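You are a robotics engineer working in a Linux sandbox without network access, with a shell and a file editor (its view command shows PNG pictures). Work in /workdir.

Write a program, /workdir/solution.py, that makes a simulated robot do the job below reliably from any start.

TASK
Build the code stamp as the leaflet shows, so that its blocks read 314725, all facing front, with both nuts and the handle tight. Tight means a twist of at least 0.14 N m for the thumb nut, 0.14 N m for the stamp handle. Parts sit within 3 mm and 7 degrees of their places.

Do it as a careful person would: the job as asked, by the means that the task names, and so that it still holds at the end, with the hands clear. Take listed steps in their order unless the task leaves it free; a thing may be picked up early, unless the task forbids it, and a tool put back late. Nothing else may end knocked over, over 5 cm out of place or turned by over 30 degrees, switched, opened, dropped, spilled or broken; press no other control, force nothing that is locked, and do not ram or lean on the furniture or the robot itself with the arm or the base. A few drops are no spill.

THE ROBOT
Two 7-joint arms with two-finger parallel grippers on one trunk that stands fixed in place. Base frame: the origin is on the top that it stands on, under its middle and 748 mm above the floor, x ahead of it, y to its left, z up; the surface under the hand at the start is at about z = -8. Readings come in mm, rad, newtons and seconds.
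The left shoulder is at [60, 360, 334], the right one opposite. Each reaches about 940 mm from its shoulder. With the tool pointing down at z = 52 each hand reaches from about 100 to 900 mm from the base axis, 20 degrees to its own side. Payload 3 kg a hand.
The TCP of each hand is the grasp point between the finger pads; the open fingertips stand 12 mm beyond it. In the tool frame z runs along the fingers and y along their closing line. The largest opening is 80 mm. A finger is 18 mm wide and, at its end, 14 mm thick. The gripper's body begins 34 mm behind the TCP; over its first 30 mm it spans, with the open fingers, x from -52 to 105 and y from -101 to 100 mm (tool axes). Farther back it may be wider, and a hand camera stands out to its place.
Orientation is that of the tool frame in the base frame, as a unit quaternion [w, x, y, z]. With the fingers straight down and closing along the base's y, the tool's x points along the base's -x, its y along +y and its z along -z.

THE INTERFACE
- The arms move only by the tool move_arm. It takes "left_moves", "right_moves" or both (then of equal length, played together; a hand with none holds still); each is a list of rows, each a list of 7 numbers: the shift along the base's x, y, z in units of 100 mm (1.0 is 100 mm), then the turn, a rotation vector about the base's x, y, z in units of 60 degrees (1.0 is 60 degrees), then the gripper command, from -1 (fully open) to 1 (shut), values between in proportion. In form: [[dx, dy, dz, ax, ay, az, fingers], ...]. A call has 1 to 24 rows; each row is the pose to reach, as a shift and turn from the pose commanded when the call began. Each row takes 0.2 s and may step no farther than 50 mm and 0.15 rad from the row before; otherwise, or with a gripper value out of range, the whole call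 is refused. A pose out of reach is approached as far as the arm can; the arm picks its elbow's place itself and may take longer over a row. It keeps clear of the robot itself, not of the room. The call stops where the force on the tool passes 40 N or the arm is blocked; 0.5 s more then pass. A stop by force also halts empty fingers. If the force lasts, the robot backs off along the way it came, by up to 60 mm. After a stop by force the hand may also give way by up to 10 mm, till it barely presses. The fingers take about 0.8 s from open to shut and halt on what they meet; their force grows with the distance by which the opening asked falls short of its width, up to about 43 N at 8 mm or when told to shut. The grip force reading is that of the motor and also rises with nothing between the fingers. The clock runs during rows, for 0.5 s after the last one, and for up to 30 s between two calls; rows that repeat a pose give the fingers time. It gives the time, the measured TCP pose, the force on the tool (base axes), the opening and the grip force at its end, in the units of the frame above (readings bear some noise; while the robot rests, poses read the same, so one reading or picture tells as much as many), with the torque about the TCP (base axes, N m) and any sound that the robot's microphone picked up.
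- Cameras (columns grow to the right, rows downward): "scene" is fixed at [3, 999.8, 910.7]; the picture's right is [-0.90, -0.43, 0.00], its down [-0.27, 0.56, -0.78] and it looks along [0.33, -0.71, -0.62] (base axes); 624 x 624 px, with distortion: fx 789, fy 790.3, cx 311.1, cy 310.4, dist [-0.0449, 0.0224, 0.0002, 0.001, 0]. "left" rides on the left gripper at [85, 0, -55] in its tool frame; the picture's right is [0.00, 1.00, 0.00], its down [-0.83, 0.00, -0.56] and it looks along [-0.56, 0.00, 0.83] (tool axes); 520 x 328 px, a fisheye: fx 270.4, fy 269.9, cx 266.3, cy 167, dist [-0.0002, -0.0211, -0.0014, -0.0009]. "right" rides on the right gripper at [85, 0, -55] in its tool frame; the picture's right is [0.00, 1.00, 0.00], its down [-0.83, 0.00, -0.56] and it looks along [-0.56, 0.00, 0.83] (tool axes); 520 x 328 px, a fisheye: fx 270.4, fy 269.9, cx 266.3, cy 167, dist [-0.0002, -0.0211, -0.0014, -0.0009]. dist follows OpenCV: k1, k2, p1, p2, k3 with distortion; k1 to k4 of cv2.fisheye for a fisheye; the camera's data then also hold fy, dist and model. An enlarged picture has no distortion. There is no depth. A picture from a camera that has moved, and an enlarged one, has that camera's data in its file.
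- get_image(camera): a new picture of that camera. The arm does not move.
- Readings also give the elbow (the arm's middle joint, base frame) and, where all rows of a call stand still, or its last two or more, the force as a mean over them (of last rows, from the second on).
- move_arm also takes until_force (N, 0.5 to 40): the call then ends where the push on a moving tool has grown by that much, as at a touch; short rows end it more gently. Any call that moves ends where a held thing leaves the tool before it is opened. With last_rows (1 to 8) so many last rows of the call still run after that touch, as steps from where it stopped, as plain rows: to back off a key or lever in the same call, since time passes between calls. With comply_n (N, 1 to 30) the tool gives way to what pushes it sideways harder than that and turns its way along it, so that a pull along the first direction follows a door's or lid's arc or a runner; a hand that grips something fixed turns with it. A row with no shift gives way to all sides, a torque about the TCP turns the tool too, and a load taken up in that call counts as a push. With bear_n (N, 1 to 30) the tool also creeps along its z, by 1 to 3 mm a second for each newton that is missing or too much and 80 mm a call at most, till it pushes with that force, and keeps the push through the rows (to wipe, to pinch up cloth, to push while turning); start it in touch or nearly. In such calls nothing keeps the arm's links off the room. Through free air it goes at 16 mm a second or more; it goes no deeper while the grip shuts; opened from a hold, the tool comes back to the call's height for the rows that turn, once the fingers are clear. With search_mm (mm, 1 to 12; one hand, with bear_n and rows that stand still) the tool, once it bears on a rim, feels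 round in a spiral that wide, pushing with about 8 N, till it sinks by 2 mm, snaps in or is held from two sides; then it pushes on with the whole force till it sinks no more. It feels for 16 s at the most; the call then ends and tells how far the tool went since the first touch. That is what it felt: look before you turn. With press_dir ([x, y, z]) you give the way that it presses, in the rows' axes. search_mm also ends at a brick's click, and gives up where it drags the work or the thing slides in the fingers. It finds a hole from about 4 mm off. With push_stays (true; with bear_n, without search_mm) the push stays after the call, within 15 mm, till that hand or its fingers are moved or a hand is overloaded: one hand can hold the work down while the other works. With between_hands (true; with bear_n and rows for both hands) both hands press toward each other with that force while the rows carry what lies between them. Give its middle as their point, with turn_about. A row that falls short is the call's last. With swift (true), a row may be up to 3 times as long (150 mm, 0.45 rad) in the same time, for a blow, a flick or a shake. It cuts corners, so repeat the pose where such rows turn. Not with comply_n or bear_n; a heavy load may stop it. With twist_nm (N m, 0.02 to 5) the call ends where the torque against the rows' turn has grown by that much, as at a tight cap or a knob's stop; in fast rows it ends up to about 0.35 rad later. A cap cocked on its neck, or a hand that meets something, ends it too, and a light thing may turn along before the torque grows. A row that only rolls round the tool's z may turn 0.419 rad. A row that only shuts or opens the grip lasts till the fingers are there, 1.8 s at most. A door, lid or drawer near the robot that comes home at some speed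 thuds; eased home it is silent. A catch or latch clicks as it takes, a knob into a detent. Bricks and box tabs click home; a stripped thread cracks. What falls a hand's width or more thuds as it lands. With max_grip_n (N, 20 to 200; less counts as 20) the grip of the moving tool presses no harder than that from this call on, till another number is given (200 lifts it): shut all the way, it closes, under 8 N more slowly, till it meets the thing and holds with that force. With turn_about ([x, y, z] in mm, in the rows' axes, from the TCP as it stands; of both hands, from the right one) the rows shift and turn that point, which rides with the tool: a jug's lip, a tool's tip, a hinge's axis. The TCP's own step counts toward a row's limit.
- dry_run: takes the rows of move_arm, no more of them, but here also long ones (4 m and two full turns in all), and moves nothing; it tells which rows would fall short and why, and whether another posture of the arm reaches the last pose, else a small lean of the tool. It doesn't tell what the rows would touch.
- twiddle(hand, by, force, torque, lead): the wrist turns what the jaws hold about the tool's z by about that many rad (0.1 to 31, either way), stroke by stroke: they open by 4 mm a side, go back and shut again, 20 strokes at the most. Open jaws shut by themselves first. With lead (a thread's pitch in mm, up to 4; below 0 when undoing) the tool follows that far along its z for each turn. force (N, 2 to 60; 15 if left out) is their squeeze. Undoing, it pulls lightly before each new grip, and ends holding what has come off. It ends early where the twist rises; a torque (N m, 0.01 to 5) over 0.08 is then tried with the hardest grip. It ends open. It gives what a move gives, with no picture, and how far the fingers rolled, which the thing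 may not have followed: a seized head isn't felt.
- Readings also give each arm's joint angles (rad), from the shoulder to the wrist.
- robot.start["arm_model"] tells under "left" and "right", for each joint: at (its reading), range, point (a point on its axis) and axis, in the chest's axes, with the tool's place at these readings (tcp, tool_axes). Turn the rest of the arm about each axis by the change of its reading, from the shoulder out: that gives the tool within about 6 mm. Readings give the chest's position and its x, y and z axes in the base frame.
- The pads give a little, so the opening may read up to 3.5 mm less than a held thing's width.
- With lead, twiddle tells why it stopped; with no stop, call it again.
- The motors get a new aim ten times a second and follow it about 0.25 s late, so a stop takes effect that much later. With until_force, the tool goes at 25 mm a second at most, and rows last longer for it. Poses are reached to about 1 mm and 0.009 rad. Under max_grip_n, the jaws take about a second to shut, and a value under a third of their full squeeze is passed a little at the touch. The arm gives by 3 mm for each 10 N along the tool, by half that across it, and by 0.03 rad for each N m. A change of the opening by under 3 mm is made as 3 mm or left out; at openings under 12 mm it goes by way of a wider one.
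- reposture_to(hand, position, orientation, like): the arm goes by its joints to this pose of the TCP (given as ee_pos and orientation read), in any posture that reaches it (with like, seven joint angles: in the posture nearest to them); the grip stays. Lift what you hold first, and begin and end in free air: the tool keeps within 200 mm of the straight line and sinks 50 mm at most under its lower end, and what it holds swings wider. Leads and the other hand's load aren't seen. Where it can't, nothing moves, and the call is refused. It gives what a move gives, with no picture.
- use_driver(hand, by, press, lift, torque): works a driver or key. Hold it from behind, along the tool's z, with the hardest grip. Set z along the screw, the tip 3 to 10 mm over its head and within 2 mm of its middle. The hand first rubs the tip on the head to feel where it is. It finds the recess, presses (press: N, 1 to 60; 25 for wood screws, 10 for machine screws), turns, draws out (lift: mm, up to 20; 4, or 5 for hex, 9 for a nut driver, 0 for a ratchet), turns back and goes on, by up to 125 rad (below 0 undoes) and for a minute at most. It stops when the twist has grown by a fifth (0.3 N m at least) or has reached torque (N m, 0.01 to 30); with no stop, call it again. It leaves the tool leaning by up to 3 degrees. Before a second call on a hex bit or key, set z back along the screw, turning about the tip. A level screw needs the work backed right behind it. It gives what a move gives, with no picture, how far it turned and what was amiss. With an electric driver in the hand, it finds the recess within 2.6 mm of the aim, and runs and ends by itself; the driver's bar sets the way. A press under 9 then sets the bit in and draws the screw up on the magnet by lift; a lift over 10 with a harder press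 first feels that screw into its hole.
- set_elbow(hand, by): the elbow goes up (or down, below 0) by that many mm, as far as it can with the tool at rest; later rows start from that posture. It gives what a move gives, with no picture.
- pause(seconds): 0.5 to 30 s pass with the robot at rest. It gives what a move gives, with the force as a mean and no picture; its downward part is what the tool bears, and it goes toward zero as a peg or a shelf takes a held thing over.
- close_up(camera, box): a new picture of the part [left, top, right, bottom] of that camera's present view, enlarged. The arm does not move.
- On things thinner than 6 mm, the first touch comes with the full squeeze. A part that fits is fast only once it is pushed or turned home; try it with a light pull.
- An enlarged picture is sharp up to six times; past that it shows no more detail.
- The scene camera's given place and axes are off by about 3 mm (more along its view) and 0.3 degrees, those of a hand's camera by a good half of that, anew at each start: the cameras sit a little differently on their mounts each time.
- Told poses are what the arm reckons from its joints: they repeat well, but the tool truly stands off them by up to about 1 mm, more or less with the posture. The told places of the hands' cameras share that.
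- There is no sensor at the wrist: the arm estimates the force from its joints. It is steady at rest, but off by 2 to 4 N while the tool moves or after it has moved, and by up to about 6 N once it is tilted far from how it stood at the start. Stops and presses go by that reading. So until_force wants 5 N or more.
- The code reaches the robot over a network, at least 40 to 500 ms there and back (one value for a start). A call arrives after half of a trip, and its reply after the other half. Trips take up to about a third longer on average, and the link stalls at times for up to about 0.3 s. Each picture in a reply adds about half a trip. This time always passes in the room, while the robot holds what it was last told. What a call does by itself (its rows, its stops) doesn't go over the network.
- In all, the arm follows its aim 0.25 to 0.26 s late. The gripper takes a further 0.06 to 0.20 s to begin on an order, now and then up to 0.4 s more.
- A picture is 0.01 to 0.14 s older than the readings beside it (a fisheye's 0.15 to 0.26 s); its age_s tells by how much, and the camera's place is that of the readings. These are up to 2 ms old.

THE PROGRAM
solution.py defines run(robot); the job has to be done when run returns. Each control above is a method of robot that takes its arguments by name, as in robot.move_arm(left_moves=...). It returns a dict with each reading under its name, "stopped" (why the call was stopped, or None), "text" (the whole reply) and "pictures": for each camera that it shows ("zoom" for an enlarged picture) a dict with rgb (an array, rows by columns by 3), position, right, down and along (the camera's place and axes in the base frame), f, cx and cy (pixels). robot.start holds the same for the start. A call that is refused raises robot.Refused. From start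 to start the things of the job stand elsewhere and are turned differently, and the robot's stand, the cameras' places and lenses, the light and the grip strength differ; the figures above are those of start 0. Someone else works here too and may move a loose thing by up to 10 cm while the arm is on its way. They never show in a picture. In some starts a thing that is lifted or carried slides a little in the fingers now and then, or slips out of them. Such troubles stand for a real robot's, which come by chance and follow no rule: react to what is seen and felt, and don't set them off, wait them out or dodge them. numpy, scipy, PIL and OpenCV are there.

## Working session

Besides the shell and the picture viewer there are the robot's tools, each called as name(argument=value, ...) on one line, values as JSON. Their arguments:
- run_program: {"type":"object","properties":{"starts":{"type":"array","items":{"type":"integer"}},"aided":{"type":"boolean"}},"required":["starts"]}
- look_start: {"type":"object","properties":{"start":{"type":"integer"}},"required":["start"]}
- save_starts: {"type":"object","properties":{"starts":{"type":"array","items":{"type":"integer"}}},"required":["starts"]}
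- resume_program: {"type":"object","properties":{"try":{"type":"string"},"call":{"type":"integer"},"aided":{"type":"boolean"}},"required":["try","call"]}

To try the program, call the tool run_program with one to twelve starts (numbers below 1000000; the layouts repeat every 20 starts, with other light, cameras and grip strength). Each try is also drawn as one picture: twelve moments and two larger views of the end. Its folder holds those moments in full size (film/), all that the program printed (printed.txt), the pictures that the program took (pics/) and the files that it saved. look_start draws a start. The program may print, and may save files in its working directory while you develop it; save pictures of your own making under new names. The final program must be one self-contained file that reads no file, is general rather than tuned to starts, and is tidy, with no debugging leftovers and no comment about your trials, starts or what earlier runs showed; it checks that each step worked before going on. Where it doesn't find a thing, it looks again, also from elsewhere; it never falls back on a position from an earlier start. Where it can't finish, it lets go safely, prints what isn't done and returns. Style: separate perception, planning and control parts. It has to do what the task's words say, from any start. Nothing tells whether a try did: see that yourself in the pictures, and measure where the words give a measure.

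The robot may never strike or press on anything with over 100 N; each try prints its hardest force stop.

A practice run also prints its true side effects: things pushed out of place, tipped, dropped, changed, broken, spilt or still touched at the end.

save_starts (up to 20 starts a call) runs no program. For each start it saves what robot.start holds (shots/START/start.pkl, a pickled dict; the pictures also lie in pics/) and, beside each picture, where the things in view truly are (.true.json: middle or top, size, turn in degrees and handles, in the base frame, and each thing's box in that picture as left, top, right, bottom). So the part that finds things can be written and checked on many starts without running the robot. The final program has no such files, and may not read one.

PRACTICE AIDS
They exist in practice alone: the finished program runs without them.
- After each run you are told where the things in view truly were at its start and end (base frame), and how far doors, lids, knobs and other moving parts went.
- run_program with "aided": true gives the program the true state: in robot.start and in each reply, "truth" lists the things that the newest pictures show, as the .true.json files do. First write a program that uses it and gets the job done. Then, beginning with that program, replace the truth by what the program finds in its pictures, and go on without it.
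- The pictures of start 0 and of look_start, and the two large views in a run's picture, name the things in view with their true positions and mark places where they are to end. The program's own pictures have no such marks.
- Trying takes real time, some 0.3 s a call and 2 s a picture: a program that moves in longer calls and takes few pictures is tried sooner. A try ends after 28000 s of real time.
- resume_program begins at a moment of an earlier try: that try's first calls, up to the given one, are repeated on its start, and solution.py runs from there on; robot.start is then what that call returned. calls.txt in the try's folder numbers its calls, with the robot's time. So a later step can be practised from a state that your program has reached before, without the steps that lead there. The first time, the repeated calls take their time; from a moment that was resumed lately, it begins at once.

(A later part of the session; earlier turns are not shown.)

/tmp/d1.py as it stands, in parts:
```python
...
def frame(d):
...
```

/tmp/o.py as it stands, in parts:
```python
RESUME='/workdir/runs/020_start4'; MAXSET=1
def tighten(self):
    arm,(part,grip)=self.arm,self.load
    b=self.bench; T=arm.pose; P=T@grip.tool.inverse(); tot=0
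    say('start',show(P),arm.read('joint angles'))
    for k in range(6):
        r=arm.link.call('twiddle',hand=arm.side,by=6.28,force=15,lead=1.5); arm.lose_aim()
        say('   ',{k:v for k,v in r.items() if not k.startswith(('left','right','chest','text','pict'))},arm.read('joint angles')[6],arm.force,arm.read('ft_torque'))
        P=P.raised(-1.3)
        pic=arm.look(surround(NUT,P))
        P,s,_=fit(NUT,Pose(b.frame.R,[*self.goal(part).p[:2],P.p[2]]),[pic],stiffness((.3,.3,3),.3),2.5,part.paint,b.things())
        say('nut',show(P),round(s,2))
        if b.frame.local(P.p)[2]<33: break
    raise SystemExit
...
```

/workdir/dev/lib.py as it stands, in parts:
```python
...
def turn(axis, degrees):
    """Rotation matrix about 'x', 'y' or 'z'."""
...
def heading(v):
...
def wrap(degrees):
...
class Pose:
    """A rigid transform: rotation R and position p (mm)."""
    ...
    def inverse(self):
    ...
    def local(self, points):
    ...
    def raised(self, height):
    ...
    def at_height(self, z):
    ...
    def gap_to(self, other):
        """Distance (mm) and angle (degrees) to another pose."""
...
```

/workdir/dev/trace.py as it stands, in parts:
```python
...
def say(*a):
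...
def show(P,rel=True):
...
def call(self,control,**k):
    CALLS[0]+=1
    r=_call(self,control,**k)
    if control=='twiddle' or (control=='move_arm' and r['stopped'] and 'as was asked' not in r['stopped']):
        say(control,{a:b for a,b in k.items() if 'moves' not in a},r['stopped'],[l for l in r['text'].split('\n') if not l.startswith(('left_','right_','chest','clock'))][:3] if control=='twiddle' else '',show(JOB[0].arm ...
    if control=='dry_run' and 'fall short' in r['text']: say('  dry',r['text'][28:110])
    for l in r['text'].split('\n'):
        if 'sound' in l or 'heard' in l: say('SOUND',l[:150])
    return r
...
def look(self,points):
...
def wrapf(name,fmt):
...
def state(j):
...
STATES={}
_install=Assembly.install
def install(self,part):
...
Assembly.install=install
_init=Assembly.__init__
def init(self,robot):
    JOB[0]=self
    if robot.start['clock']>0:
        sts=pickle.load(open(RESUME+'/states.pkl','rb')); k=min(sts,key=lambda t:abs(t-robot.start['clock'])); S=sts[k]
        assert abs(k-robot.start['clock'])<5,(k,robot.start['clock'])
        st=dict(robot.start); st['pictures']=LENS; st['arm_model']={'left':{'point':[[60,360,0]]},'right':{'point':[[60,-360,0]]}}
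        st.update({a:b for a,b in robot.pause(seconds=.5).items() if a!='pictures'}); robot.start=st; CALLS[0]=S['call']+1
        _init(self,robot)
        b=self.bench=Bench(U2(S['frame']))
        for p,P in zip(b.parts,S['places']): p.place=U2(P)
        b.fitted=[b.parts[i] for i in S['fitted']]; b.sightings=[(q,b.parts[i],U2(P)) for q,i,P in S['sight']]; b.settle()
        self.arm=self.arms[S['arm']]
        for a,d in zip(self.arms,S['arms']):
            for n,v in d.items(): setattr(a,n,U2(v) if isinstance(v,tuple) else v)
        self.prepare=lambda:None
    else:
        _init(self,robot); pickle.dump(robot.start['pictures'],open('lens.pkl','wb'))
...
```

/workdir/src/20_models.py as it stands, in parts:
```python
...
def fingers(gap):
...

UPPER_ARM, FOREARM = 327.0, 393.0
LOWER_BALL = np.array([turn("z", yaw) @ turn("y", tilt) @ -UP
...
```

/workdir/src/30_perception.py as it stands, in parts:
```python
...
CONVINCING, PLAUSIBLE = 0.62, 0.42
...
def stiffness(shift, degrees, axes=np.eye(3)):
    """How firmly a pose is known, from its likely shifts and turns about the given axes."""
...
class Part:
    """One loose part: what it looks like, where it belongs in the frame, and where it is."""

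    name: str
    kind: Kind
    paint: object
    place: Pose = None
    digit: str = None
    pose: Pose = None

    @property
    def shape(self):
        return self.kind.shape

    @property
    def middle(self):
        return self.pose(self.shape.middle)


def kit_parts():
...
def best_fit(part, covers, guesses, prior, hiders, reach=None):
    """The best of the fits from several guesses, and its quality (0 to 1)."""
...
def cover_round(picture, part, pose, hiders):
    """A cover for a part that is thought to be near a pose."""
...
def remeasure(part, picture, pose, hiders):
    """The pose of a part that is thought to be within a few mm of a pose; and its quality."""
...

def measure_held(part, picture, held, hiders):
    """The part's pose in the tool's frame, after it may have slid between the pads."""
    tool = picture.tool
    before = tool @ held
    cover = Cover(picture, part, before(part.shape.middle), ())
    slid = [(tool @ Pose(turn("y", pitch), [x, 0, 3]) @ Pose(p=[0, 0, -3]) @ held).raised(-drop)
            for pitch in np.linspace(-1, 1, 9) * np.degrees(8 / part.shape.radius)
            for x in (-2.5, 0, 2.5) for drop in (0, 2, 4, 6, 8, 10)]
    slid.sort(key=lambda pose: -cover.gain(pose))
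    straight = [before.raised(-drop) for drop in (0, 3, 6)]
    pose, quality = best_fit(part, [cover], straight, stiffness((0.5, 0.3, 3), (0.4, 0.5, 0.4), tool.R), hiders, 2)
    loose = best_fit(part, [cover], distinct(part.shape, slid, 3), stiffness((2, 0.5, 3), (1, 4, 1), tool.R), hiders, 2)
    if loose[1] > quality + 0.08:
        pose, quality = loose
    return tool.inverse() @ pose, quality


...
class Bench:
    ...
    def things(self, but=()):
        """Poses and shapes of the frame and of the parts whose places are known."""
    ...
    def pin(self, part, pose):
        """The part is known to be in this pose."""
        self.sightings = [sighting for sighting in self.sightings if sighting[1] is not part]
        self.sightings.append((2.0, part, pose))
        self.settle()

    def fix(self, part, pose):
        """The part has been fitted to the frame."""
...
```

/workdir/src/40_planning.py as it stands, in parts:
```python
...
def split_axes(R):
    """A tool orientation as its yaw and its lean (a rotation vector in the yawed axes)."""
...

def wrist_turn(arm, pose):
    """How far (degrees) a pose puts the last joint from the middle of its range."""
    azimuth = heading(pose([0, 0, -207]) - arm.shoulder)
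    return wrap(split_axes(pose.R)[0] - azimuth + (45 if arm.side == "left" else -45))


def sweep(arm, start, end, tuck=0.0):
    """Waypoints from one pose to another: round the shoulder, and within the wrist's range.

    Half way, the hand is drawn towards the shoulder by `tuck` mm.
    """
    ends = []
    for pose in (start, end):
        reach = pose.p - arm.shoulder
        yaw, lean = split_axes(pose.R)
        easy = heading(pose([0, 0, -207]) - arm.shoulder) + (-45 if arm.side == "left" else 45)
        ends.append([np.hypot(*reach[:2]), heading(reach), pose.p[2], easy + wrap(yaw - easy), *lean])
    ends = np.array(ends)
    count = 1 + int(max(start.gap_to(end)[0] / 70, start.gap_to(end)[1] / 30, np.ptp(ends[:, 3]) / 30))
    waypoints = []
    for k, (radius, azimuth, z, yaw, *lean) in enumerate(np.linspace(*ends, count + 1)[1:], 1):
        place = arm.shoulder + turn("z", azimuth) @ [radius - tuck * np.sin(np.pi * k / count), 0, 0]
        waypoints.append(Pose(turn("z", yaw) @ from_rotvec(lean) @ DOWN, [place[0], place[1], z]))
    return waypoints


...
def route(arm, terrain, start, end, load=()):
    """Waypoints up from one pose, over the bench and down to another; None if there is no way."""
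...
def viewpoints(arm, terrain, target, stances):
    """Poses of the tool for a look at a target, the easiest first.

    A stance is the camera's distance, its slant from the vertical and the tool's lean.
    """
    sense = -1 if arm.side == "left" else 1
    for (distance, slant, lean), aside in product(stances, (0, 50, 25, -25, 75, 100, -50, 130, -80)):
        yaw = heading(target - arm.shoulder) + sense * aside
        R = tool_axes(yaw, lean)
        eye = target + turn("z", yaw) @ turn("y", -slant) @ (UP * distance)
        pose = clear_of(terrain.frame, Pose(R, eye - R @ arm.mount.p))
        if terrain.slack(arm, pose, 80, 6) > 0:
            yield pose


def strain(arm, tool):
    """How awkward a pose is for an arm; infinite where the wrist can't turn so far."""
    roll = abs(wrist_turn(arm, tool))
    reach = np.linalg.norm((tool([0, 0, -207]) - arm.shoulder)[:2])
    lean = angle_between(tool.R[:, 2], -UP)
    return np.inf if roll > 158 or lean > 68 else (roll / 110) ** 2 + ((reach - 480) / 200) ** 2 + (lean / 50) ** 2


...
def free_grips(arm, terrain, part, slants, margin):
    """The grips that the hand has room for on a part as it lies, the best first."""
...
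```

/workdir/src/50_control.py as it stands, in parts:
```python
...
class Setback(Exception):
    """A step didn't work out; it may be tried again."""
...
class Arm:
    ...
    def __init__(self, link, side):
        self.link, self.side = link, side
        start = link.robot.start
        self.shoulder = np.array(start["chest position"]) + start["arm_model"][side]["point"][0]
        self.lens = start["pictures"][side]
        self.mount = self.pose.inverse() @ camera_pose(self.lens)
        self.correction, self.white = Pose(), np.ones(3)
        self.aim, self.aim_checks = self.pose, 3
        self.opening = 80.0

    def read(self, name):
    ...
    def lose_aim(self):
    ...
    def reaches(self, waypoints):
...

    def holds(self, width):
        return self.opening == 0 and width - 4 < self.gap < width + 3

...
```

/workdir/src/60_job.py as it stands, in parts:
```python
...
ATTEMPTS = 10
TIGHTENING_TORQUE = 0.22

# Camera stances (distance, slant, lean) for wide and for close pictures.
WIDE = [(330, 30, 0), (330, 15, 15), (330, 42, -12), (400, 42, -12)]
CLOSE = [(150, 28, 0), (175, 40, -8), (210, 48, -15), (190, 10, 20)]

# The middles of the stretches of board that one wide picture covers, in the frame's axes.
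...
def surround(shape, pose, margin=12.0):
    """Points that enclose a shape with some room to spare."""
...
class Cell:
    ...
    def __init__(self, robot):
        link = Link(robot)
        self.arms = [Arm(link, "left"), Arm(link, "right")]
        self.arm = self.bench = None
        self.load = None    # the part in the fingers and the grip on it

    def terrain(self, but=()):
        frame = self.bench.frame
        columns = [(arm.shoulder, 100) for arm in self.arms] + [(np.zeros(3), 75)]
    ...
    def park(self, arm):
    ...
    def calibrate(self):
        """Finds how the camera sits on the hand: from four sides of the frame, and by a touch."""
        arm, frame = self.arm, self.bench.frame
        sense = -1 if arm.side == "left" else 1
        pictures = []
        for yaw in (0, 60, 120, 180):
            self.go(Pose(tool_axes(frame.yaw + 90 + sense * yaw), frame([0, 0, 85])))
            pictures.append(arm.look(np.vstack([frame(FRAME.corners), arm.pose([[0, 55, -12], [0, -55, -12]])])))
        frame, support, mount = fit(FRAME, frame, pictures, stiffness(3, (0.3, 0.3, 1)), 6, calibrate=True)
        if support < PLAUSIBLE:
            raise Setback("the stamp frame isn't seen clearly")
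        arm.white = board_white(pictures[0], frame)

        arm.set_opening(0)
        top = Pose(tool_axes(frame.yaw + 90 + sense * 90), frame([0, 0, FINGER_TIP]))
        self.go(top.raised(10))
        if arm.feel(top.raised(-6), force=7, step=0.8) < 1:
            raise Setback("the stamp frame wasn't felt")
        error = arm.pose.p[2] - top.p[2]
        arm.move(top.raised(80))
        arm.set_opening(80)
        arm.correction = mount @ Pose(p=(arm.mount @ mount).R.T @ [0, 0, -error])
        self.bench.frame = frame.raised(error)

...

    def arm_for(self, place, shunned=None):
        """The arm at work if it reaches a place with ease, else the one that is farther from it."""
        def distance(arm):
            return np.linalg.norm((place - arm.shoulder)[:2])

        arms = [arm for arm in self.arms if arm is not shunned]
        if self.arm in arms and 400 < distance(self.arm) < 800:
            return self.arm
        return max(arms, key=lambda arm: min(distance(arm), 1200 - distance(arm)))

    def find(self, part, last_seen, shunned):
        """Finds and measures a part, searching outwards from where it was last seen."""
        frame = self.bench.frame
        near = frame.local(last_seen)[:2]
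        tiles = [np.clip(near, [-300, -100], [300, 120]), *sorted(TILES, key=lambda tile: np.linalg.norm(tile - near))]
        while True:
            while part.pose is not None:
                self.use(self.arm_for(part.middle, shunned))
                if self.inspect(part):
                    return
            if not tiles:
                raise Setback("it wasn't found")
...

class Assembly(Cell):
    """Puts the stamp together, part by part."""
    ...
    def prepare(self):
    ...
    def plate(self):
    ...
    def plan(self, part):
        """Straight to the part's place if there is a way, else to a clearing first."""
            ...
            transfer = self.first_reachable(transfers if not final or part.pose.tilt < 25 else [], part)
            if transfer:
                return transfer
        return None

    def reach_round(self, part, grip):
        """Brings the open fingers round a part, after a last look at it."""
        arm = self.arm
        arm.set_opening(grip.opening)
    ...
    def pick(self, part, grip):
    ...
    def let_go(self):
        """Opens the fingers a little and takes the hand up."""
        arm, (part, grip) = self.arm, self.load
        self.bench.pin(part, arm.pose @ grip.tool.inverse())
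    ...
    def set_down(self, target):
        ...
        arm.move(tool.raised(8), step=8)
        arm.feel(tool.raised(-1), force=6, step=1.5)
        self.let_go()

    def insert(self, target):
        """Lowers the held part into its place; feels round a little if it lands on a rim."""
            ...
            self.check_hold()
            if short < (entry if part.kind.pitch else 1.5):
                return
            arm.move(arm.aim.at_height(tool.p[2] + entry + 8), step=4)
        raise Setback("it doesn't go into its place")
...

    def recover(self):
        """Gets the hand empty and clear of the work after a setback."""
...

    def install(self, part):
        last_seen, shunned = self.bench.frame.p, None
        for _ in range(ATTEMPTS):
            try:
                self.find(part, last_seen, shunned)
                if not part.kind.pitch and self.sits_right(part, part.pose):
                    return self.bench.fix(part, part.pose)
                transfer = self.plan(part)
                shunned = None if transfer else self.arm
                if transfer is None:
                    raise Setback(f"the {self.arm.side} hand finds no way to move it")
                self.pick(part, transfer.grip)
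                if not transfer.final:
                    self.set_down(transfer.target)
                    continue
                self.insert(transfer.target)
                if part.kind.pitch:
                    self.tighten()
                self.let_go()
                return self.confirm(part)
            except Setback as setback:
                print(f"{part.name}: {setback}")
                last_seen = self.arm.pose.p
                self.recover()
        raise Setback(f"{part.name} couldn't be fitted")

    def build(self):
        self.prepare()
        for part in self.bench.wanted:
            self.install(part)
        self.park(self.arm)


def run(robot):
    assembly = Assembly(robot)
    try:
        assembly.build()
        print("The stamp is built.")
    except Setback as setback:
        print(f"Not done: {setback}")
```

```bash
cd /workdir && python3 - <<'E'
s=open('/workdir/src/40_planning.py').read()
s=s.replace('''    for pose in (start, end):
        reach = pose.p - arm.shoulder
        yaw, lean = split_axes(pose.R)
        easy = heading(pose([0, 0, -207]) - arm.shoulder) + (-45 if arm.side == "left" else 45)
''','''    for pose, roll in ((start, arm.roll if start.gap_to(arm.aim)[1] < 1 else 0), (end, 0)):
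        reach = pose.p - arm.shoulder
        yaw, lean = split_axes(pose.R)
        easy = yaw - wrist_turn(arm, pose) + roll
''')
s=s.replace('''    ends = np.array(ends)
''','''    ends = np.array(ends)
''')
s=s.replace('''def wrist_turn(arm, pose):
    """How far (degrees) a pose puts the last joint from the middle of its range."""
    azimuth = heading(pose([0, 0, -207]) - arm.shoulder)
    return wrap(split_axes(pose.R)[0] - azimuth + (45 if arm.side == "left" else -45))
''','''def easy_yaw(arm, pose):
    """The yaw that puts the last joint in the middle of its range, at the place of a pose."""
    return heading(pose([0, 0, -WRIST]) - arm.shoulder) + 45 * arm.sense
''')
s=s.replace("easy = yaw - wrist_turn(arm, pose) + roll","easy = easy_yaw(arm, pose) + roll")
s=s.replace("roll = abs(wrist_turn(arm, tool))","roll = abs(wrap(split_axes(tool.R)[0] - easy_yaw(arm, tool)))")
s=s.replace("-207]","-WRIST]")
s=s.replace('''    sense = -1 if arm.side == "left" else 1
''','').replace("+ sense * aside","+ arm.sense * aside")
open('/workdir/src/40_planning.py','w').write(s)
s=open('/workdir/src/20_models.py').read()
s=s.replace("UPPER_ARM, FOREARM = 327.0, 393.0","UPPER_ARM, FOREARM, WRIST = 327.0, 393.0, 207.0")
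open('/workdir/src/20_models.py','w').write(s)

s=open('/workdir/src/50_control.py').read()
s=s.replace('''        start = link.robot.start
        self.shoulder = np.array(start["chest position"]) + start["arm_model"][side]["point"][0]
''','''        self.sense = -1 if side == "left" else 1
        start = link.robot.start
        self.model = start["arm_model"][side]
        self.shoulder = np.array(start["chest position"]) + self.model["point"][0]
''')
s=s.replace('''    @property
    def force(self):
        return self.read("ft_force")
''','''    @property
    def force(self):
        return self.read("ft_force")

    @property
    def roll(self):
        """How far (degrees of yaw) the last joint is from the middle of its range."""
        return -self.sense * np.degrees(self.read("joint angles")[6] - np.mean(self.model["range"][6]))
''')
s=s.replace('''    def holds(self''','''    def twiddle(self, turns, pitch, **options):
        """Screws what is between the fingers; gives the turns made and the reason for a stop."""
        reply = self.link.call("twiddle", hand=self.side, by=float(2 * np.pi * turns), lead=pitch, **options)
        self.lose_aim()
        self.opening = self.gap
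        return reply["fingers rolled"] / (2 * np.pi), reply["stopped"]

    def holds(self''')
open('/workdir/src/50_control.py','w').write(s)

s=open('/workdir/src/60_job.py').read()
s=s.replace('''        sense = -1 if arm.side == "left" else 1
''','').replace("+ sense *","+ arm.sense *")
s=s.replace("TIGHTENING_TORQUE = 0.22\n","""TIGHTENING_TORQUE = 0.22

# The plate overhangs the blocks, so one nut screwed home alone levers it off the other post.
# Screwed parts are first run down to this height over their seats, and tightened afterwards.
SLACK = 0.8
""")
a=s.index('    def tighten(self):'); b=s.index('    def recover(self)')
s=s[:a]+'''    def thread_height(self, part):
        """How high a screwed part still stands over its seat, from a look between the fingers."""
        goal = self.goal(part)
        guess = Pose(part.pose.R, goal.p).at_height(part.pose.p[2])
        picture = self.arm.look(surround(part.shape, guess))
        pose, quality = measure_on_axis(part, picture, guess, self.bench.things(but=[part]))
        if quality < PLAUSIBLE:
            raise Setback("it isn't seen on its thread")
        self.bench.pin(part, pose)
        return pose.p[2] - goal.p[2]

    def run_down(self, part):
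        """Screws the part between the open fingers down until it nearly touches the plate."""
        pitch = part.kind.pitch
        for _ in range(8):
            height = self.thread_height(part)
            if height < SLACK + 0.25:
                return
            turns, stopped = self.arm.twiddle(min((height - SLACK) / pitch, 2.4), pitch)
            self.bench.pin(part, part.pose.raised(-turns * pitch))
            if stopped:
                raise Setback(f"it doesn't run down its thread: {stopped}")
        raise Setback("it doesn't follow its thread")

    def tighten(self, part):
        self.regrip(part)
        for _ in range(3):
            turns, stopped = self.arm.twiddle(2, part.kind.pitch, torque=TIGHTENING_TORQUE)
            if stopped:
                break
        self.thread_height(part)
        self.back_off()
        return True

    def regrip(self, part):
        """Brings the open fingers round a part that sits on its thread."""
        terrain, upright = self.terrain([part]), Pose(self.bench.frame.R, part.pose.p)
        part.pose = upright
        for grip in free_grips(self.arm, terrain, part, [0], 1)[:8]:
            path = route(self.arm, terrain, self.arm.aim, upright @ grip.tool)
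            if path and self.arm.reaches(path):
                return self.reach_round(part, grip)
        raise Setback("the hand can't get at it")

    def sits(self, part, pose, high=1.8):
        """Whether a pose is the part's place, or at most `high` mm above it."""
        goal = self.goal(part)
        spins = [goal @ Pose(turn("z", spin)) for spin in part.kind.spins]
        angle = pose.tilt if part.kind.pitch else min(spin.gap_to(pose)[1] for spin in spins)
        return np.linalg.norm((pose.p - goal.p)[:2]) < 2.2 and -2 < pose.p[2] - goal.p[2] < high and angle < 6

    def confirm(self, part):
        picture = self.arm.look(surround(part.shape, part.pose))
        pose, quality = remeasure(part, picture, part.pose, self.bench.things(but=[part]))
        if quality < PLAUSIBLE or not self.sits(part, pose):
            raise Setback("it isn't seen in its place")
        self.bench.fix(part, pose)

'''+s[b:]
a=s.index('    def install(self'); b=s.index('def run(robot)')
s=s[:a]+'''    def install(self, part):
        """Takes a part one step nearer to its place; gives whether it has got there."""
        threaded = part.kind.pitch > 0
        self.find(part)
        if self.sits(part, part.pose, part.kind.entry if threaded else 1.8):
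            if not threaded:
                self.bench.fix(part, part.pose)
                return True
            self.regrip(part)
        else:
            transfer = self.plan(part)
            self.pick(part, transfer.grip)
            if not transfer.final:
                self.set_down(transfer.target)
                return False
            self.insert(transfer.target)
        if threaded:
            self.run_down(part)
        self.back_off()
        self.confirm(part)
        return True

    def persist(self, step, part):
        """Repeats a step until it has worked."""
        self.last_seen, self.shunned = self.bench.frame.p, None
        for _ in range(ATTEMPTS):
            try:
                if step(part):
                    return
            except Setback as setback:
                print(f"{part.name}: {setback}")
                self.last_seen = self.arm.pose.p
                self.recover()
        raise Setback(f"{part.name} couldn't be fitted")

    def build(self):
        self.prepare()
        *stack, left_nut, right_nut, handle = self.bench.wanted
        for part in (*stack, left_nut, right_nut):
            self.persist(self.install, part)
        for nut in (right_nut, left_nut) * 2:
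            self.persist(self.tighten, nut)
        self.persist(self.install, handle)
        self.persist(self.tighten, handle)
        self.park(self.arm)


'''+s[b:]
s=s.replace('''        self.load = None    # the part in the fingers and the grip on it
''','''        self.load = None        # the part in the fingers and the grip on it
        self.last_seen = None   # where the part in hand went missing
        self.shunned = None     # an arm that couldn't get at it
''')
s=s.replace("def arm_for(self, place, shunned=None):","def arm_for(self, place):").replace("arm is not shunned","arm is not self.shunned")
s=s.replace("def find(self, part, last_seen, shunned):","def find(self, part):").replace("frame.local(last_seen)","frame.local(self.last_seen)").replace("self.arm_for(part.middle, shunned)","self.arm_for(part.middle)")
s=s.replace('''            if transfer:
                return transfer
        return None

    def reach_round''','''            if transfer:
                self.shunned = None
                return transfer
        self.shunned = arm
        raise Setback(f"the {arm.side} hand finds no way to move it")

    def reach_round''')
s=s.replace('''        """Opens the fingers a little and takes the hand up."""
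''','')
s=s.replace('''        self.load = None
        self.back_off()

    def back_off''','''        self.load = None

    def back_off''')
s=s.replace('''force=6, step=1.5)
        self.let_go()
''','''force=6, step=1.5)
        self.let_go()
        self.back_off()
''')
s=s.replace('''            if short < (entry if part.kind.pitch else 1.5):
                return
''','''            if short < (entry - 1.5 if part.kind.pitch else 1.5):
                return self.let_go()
''')
open('/workdir/src/60_job.py','w').write(s)

s=open('/workdir/src/30_perception.py').read()
s=s.replace('''def measure_held(''','''def measure_on_axis(part, picture, pose, hiders):
    """The pose of a part that can only have moved up or down; and its quality."""
    guesses = [pose.raised(dz) for dz in (0, 2.5)]
    return best_fit(part, [cover_round(picture, part, pose, hiders)], guesses, stiffness((0.3, 0.3, 3), 0.3), hiders)


def measure_held(''')
s=s.replace('''        self.sightings.append((2.0, part, pose))
''','''        self.sightings.append((2.0, part, pose))
        if part in self.fitted:
            part.place = self.frame.inverse() @ pose
''')
open('/workdir/src/30_perception.py','w').write(s)

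s=open('/workdir/dev/trace.py').read()
a=s.index('_install=Assembly.install'); b=s.index('_init=Assembly.__init__')
s=s[:a]+'''_persist=Assembly.persist; STEP=[0]; SKIP=[0]
def persist(self,step,part):
    STEP[0]+=1
    if STEP[0]<SKIP[0]: return
    STATES[round(self.arm.link.reading['clock'],1)]=dict(state(self),step=STEP[0]); say('=====',STEP[0],step.__name__,part.name)
    pickle.dump(STATES,open('states.pkl','wb'))
    if STEP[0]==STOP: raise SystemExit
    return _persist(self,step,part)
Assembly.persist=persist
wrapf('measure_on_axis',lambda a,r:f"{show(r[0])} q{r[1]:.2f}")
'''+s[b:]
s=s.replace("{'left':{'point':[[60,360,0]]},'right':{'point':[[60,-360,0]]}}","{n:{'point':[[60,y,0]],'range':[[-3.64774,2.07694]]*7} for n,y in (('left',360),('right',-360))}")
s=s.replace("        _init(self,robot)\n        b=self.bench","        _init(self,robot); SKIP[0]=S.get('step',len(S['fitted'])+1)\n        b=self.bench")
s=s.replace("say(control,{a:b for a,b in k.items() if 'moves' not in a},r['stopped'],[l for l in r['text'].split('\\n') if not l.startswith(('left_','right_','chest','clock'))][:3] if control=='twiddle' else ''","say(control,round(k.get('by',0),1),r['stopped'],[l for l in r['text'].split('\\n') if not l.startswith(('left_','right_','chest','clock','stopped'))][:4] if control=='twiddle' else ''")
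open('/workdir/dev/trace.py','w').write(s)
E
echo "RESUME='/workdir/runs/020_start4'; MAXSET=2" > /tmp/o.py; python3 dev/build.py dev/trace.py /tmp/o.py
```

```text
1915 lines
```

resume_program(try="020_start4", call=298)

```text
start 4: the program crashed; ended at 1096 s after 158 calls; force stops 0; side effects: none; picture: runs/025_start4/film.png
truly, at the start (base frame, mm): number one block middle [272.0, 182.0, 25.0], turned -85.0 degrees; number two block middle [198.0, 226.0, 25.0], turned -85.0 degrees; number three block middle [280.0, 82.0, 25.0], turned -85.0 degrees; number four block middle [206.0, 126.0, 25.0], turned -85.0 degrees; number five block middle [268.0, 232.0, 25.0], turned -85.0 degrees; number seven block middle [211.0, 76.0, 25.0], turned -85.0 degrees; back plate middle [343.0, -294.0, 29.0], turned -85.0 degrees; thumb nut middle [247.0, -232.0, 17.0], turned -85.0 degrees; thumb nut middle [252.0, -292.0, 17.0], turned -85.0 degrees; stamp handle middle [258.0, -366.0, 45.0], turned -85.0 degrees; leaflet middle [573.0, -52.0, 130.0], turned -85.0 degrees; number zero block middle [276.0, 132.0, 25.0], turned -85.0 degrees
truly, at the end (base frame, mm): number two block middle [276.0, -99.0, 27.0], turned -85.0 degrees; number four block middle [272.0, -59.0, 27.0], turned -85.0 degrees; number five block middle [277.0, -119.0, 27.0], turned -85.0 degrees; number seven block middle [274.0, -78.0, 27.0], turned -85.0 degrees; back plate middle [273.0, -69.0, 53.0], turned -85.0 degrees; thumb nut middle [267.0, 5.0, 59.0], turned 150.0 degrees; thumb nut middle [279.0, -142.0, 58.0], turned 55.0 degrees; stamp handle middle [273.0, -69.0, 87.0], turned 150.0 degrees; stamp frame middle [273.0, -68.0, 38.0], turned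 -85.0 degrees; stamp kit board middle [303.0, -66.0, 11.0], turned -85.0 degrees; number six block middle [202.0, 176.0, 25.0], turned -85.0 degrees; leaflet middle [573.0, -52.0, 130.0], turned -85.0 degrees
Traceback (most recent call last):
  File "solution.py", line 1908, in run
    try: _run(robot)
         ~~~~^^^^^^^
  File "solution.py", line 1808, in run
    assembly.build()
    ~~~~~~~~~~~~~~^^
  File "solution.py", line 1800, in build
    self.persist(self.install, handle)
    ~~~~~~~~~~~~^^^^^^^^^^^^^^^^^^^^^^
  File "solution.py", line 1881, in persist
    return _persist(self,step,part)
  File "solution.py", line 1785, in persist
    if step(part):
       ~~~~^^^^^^
  File "solution.py", line 1775, in install
    self.run_down(part)
    ~~~~~~~~~~~~~^^^^^^
  File "solution.py", line 1701, in run_down
    height = self.thread_height(part)
  File "solution.py", line 1689, in thread_height
    guess = Pose(part.pose.R, goal.p).at_height(part.pose.p[2])
                 ^^^^^^^^^^^
AttributeError: 'NoneType' object has no attribute 'R'
```

```bash
cd /workdir && cut -c1-330 runs/025_start4/trace.txt
```

```text
[299|455s] ===== 8 install left thumb nut
[307|463s]   measure#1 left thumb nut [159.3 -42.3 -11.3][-0.1 -0.   8.6] q0.93 0.8s
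[309|463s]  plan left final=True cost0.7 w26 pick-91.0,[0. 0. 0.] place-100.0,[ 0.  0. -0.] target[-74.    0.   30.5][0. 0. 0.] 0.5s
[313|470s]   remeasure#2 [159.1 -42.2 -11.2][0.2 0.4 8.6] d[0.  0.2 0.1] q0.97 0.1s
[319|483s]  measure_seat #3 [-0.3 -0.6  0. ][ 0.   0.  -0.3] 0.3s
[322|486s]   measure_held#4 d[0.3 0.6 0.4][ 0.1  0.2 -0. ] q0.75 gap25.1 0.7s
[324|491s]  feel short 8.8 [-0.1  0.6  8.7] F[ 0.5 -1.8  1. ] gap25.1 gf28.4 0.0s
[327|493s]   measure_on_axis#5 [-74.4  -0.   37.1][0.3 0.2 0.1] q0.93 0.2s
[328|546s] twiddle 15.1 None ['fingers rolled: 15.08', 'strokes: 6'] [-74.6   0.1  40.6][179.8   0.7  20.5] 40.0
[330|548s]   measure_on_axis#6 [-74.3   0.1  34.7][ 0.2 -0.3  0.1] q0.82 0.2s
[331|609s] twiddle 15.1 None ['fingers rolled: 15.08', 'strokes: 6'] [-74.7  -0.4  38.1][-179.1    1.4   56.1] 38.9
[333|610s]   measure_on_axis#7 [-74.6  -0.1  32.5][ 0.3 -0.4  0.1] q0.86 0.2s
[334|640s] twiddle 7.7 None ['fingers rolled: 7.697', 'strokes: 4'] [-73.5  -0.4  37.7][180.    1.  -25.3] 38.9
[336|641s]   measure_on_axis#8 [-73.8  -0.4  31.4][ 0.1 -0.4  0. ] q0.84 0.2s
[339|645s]   remeasure#9 [-73.7  -0.7  31.3][-0.7 -0.6  0. ] d[-0.4 -0.1 -0.1] q0.86 0.1s
[339|645s] ===== 9 install right thumb nut
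[340|645s]   dry row 8, 9, 10 (row 8: joint 7 at its end (1 is at the shoulder); short by 17.0 mm a
[346|653s]   dry row 3 (row 3: the arm would meet the robot's body; short by 22.0 mm and 0.14 rad; 
[350|658s]   measure#11 right thumb nut [219.4 -40.8 -10.7][-0.1 -0.   3.8] q0.89 0.6s
[352|658s]  plan left final=True cost1.2 w26 pick-126.0,[0. 0. 0.] place-145.0,[ 0.  0. -0.] target[74.   0.  30.5][  0.   0. -15.] 0.3s
[356|665s]   remeasure#12 [219.9 -41.1 -11.6][0.4 0.2 3.8] d[-0.2 -0.5 -0.9] q0.97 0.1s
[362|677s]  measure_seat #13 [ 0.2 -0.8 -0. ][ 0.  -0.  -0.2] 0.3s
[365|680s]   measure_held#14 d[ 0.6 -0.3 -0.1][ 0.1  0.1 -0. ] q0.81 gap24.8 0.7s
[367|686s]  feel short 8.9 [ 0.4 -0.1  8.9] F[-0.7 -1.4  1.6] gap24.8 gf28.8 0.0s
[370|688s]   measure_on_axis#15 [74.   0.8 37. ][  0.2   0.1 -15.1] q0.90 0.2s
[371|740s] twiddle 15.1 None ['fingers rolled: 15.08', 'strokes: 6'] [73.3 -0.2 41.6][-179.8    0.2  -24.2] 38.9
[373|742s]   measure_on_axis#16 [73.5 -0.2 35.2][ -0.1  -0.3 -15.2] q0.91 0.2s
[374|802s] twiddle 15.1 None ['fingers rolled: 15.08', 'strokes: 6'] [73.1  0.  39.7][179.4  -0.2  11.6] 38.9
[376|803s]   measure_on_axis#17 [73.6 -0.1 33. ][  0.   -0.3 -15.2] q0.98 0.2s
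[377|852s] twiddle 10.5 None ['fingers rolled: 10.507', 'strokes: 5'] [72.7  0.6 38. ][179.8   0.5 128.9] 38.9
[379|853s]   measure_on_axis#18 [73.2  0.1 30.6][  0.1  -0.  -15.2] q0.92 0.2s
[382|856s]   remeasure#19 [73.4  0.4 30.8][  0.3   0.2 -15.1] d[ 0.3 -0.2  0.3] q0.97 0.1s
[382|856s] ===== 10 tighten right thumb nut
[387|861s]   remeasure#20 [73.3  0.2 30.6][0.2 0.4 0. ] d[-0.1  0.1 -0.3] q0.97 0.1s
[389|879s] twiddle 12.6 the twist at the wrist rose to the torque asked for ['fingers rolled: 0.733', 'strokes: 2'] [72.7  0.4 36.8][-179.9   -0.1  155. ] 40.0
[391|880s]   measure_on_axis#21 [73.3  0.  30.6][0.1 0.3 0. ] q0.96 0.2s
[392|882s] ===== 11 tighten left thumb nut
[397|887s]   remeasure#22 [-74.8   0.6  31.3][ 0.1  0.5 -0.1] d[1.2 1.2 0.1] q0.97 0.1s
[399|934s] twiddle 12.6 the twist at the wrist rose to the torque asked for ['fingers rolled: 7.505', 'strokes: 5'] [-74.6   0.5  38.8][179.9  -0.5 129.3] 40.0
[401|935s]   measure_on_axis#23 [-74.4   0.4  30.6][-0.1  0.  -0. ] q0.92 0.2s
[402|937s] ===== 12 tighten right thumb nut
[407|942s]   remeasure#24 [73.2  0.2 30.7][0.3 0.4 0.1] d[0.2 0.1 0.1] q0.97 0.1s
[409|972s] twiddle 12.6 the twist at the wrist rose to the torque asked for ['fingers rolled: 3.578', 'strokes: 4'] [72.6  0.9 37.8][179.8  -0.2 123.6] 38.9
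[411|973s]   measure_on_axis#25 [73.1  0.1 30.8][0.2 0.1 0. ] q0.87 0.2s
[412|976s] ===== 13 tighten left thumb nut
[417|980s]   remeasure#26 [-75.1   0.8  31.1][ 0.1  0.5 -0.1] d[0.4 0.7 0.5] q0.97 0.1s
[419|995s] twiddle 12.6 the twist at the wrist rose to the torque asked for ['fingers rolled: 0.035', 'strokes: 2'] [-74.3   0.3  37.1][180.   -0.1 160.1] 38.9
[421|996s]   measure_on_axis#27 [-74.8   0.5  30.7][0.2 0.  0. ] q0.96 0.2s
[422|998s] ===== 14 install handle
[427|1003s]   dry row 2, 3, 4 (row 2: the arm would meet the other arm; short by 5.0 mm and 0.052 ra
[428|1003s]   dry row 3, 4, 5 (row 3: the arm is stretched; short by 15.0 mm and 0.279 rad; another 
[429|1003s]   dry row 3, 4, 5 (row 3: the arm would meet the other arm; short by 7.0 mm and 0.157 ra
[433|1008s]   measure#29 handle [294.4 -38.9 -18.3][  0.1   0.  174.1] q0.76 0.6s
[434|1008s]   dry row 3, 4 (row 3: the arm is stretched; short by 7.0 mm and 0.122 rad; another post
[436|1008s]  plan left final=True cost2.0 w36 pick-151.0,[-0. -0.  0.] place-130.0,[ 0.  0. -0.] target[ 0.7 -0.3 22.7][   0.    0. -165.] 0.4s
[441|1018s]   remeasure#30 [294.6 -38.8 -18. ][ -1.2  -0.6 174.5] d[ 0.1 -0.2  0.3] q0.73 0.1s
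[447|1030s]  measure_seat #31 [0. 0. 0.][0. 0. 0.] 0.2s
[450|1033s]   measure_held#32 d[0.2 0.1 0.7][ 0.2 -0.5  0. ] q0.47 gap34.6 1.1s
[452|1039s]  feel short 7.1 [0.4 0.1 7.1] F[-1.2  1.2  1.6] gap34.6 gf29.2 0.0s
[455|1041s]   measure_on_axis#33 [-0.3  0.7 27. ][  -0.4   -0.3 -165.1] q0.47 0.4s
[456|1096s] twiddle 15.1 None ['fingers rolled: 15.08', 'strokes: 6'] [-0.8  0.2 82.5][179.6  -0.8  -9.8] 53.7
[456|1096s] Traceback (most recent call last):
  File "solution.py", line 1908, in run
    try: _run(robot)
         ~~~~^^^^^^^
  File "solution.py", line 1808, in run
    assembly.build()
    ~~~~~~~~~~~~~~^^
  File "solution.py", line 1800, in build
    self.persist(self.install, handle)
    ~~~~~~~~~~~~^^^^^^^^^^^^^^^^^^^^^^
  File "solution.py", line 1881, in persist
    return _persist(self,step,part)
  File "solution.py", line 1785, in persist
    if step(part):
       ~~~~^^^^^^
  File "solution.py", line 1775, in install
    self.run_down(part)
    ~~~~~~~~~~~~~^^^^^^
  File "solution.py", line 1701, in run_down
    height = self.thread_height(part)
  File "solution.py", line 1689, in thread_height
    guess = Pose(part.pose.R, goal.p).at_height(part.pose.p[2])
                 ^^^^^^^^^^^
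AttributeError: 'NoneType' object has no attribute 'R'
```

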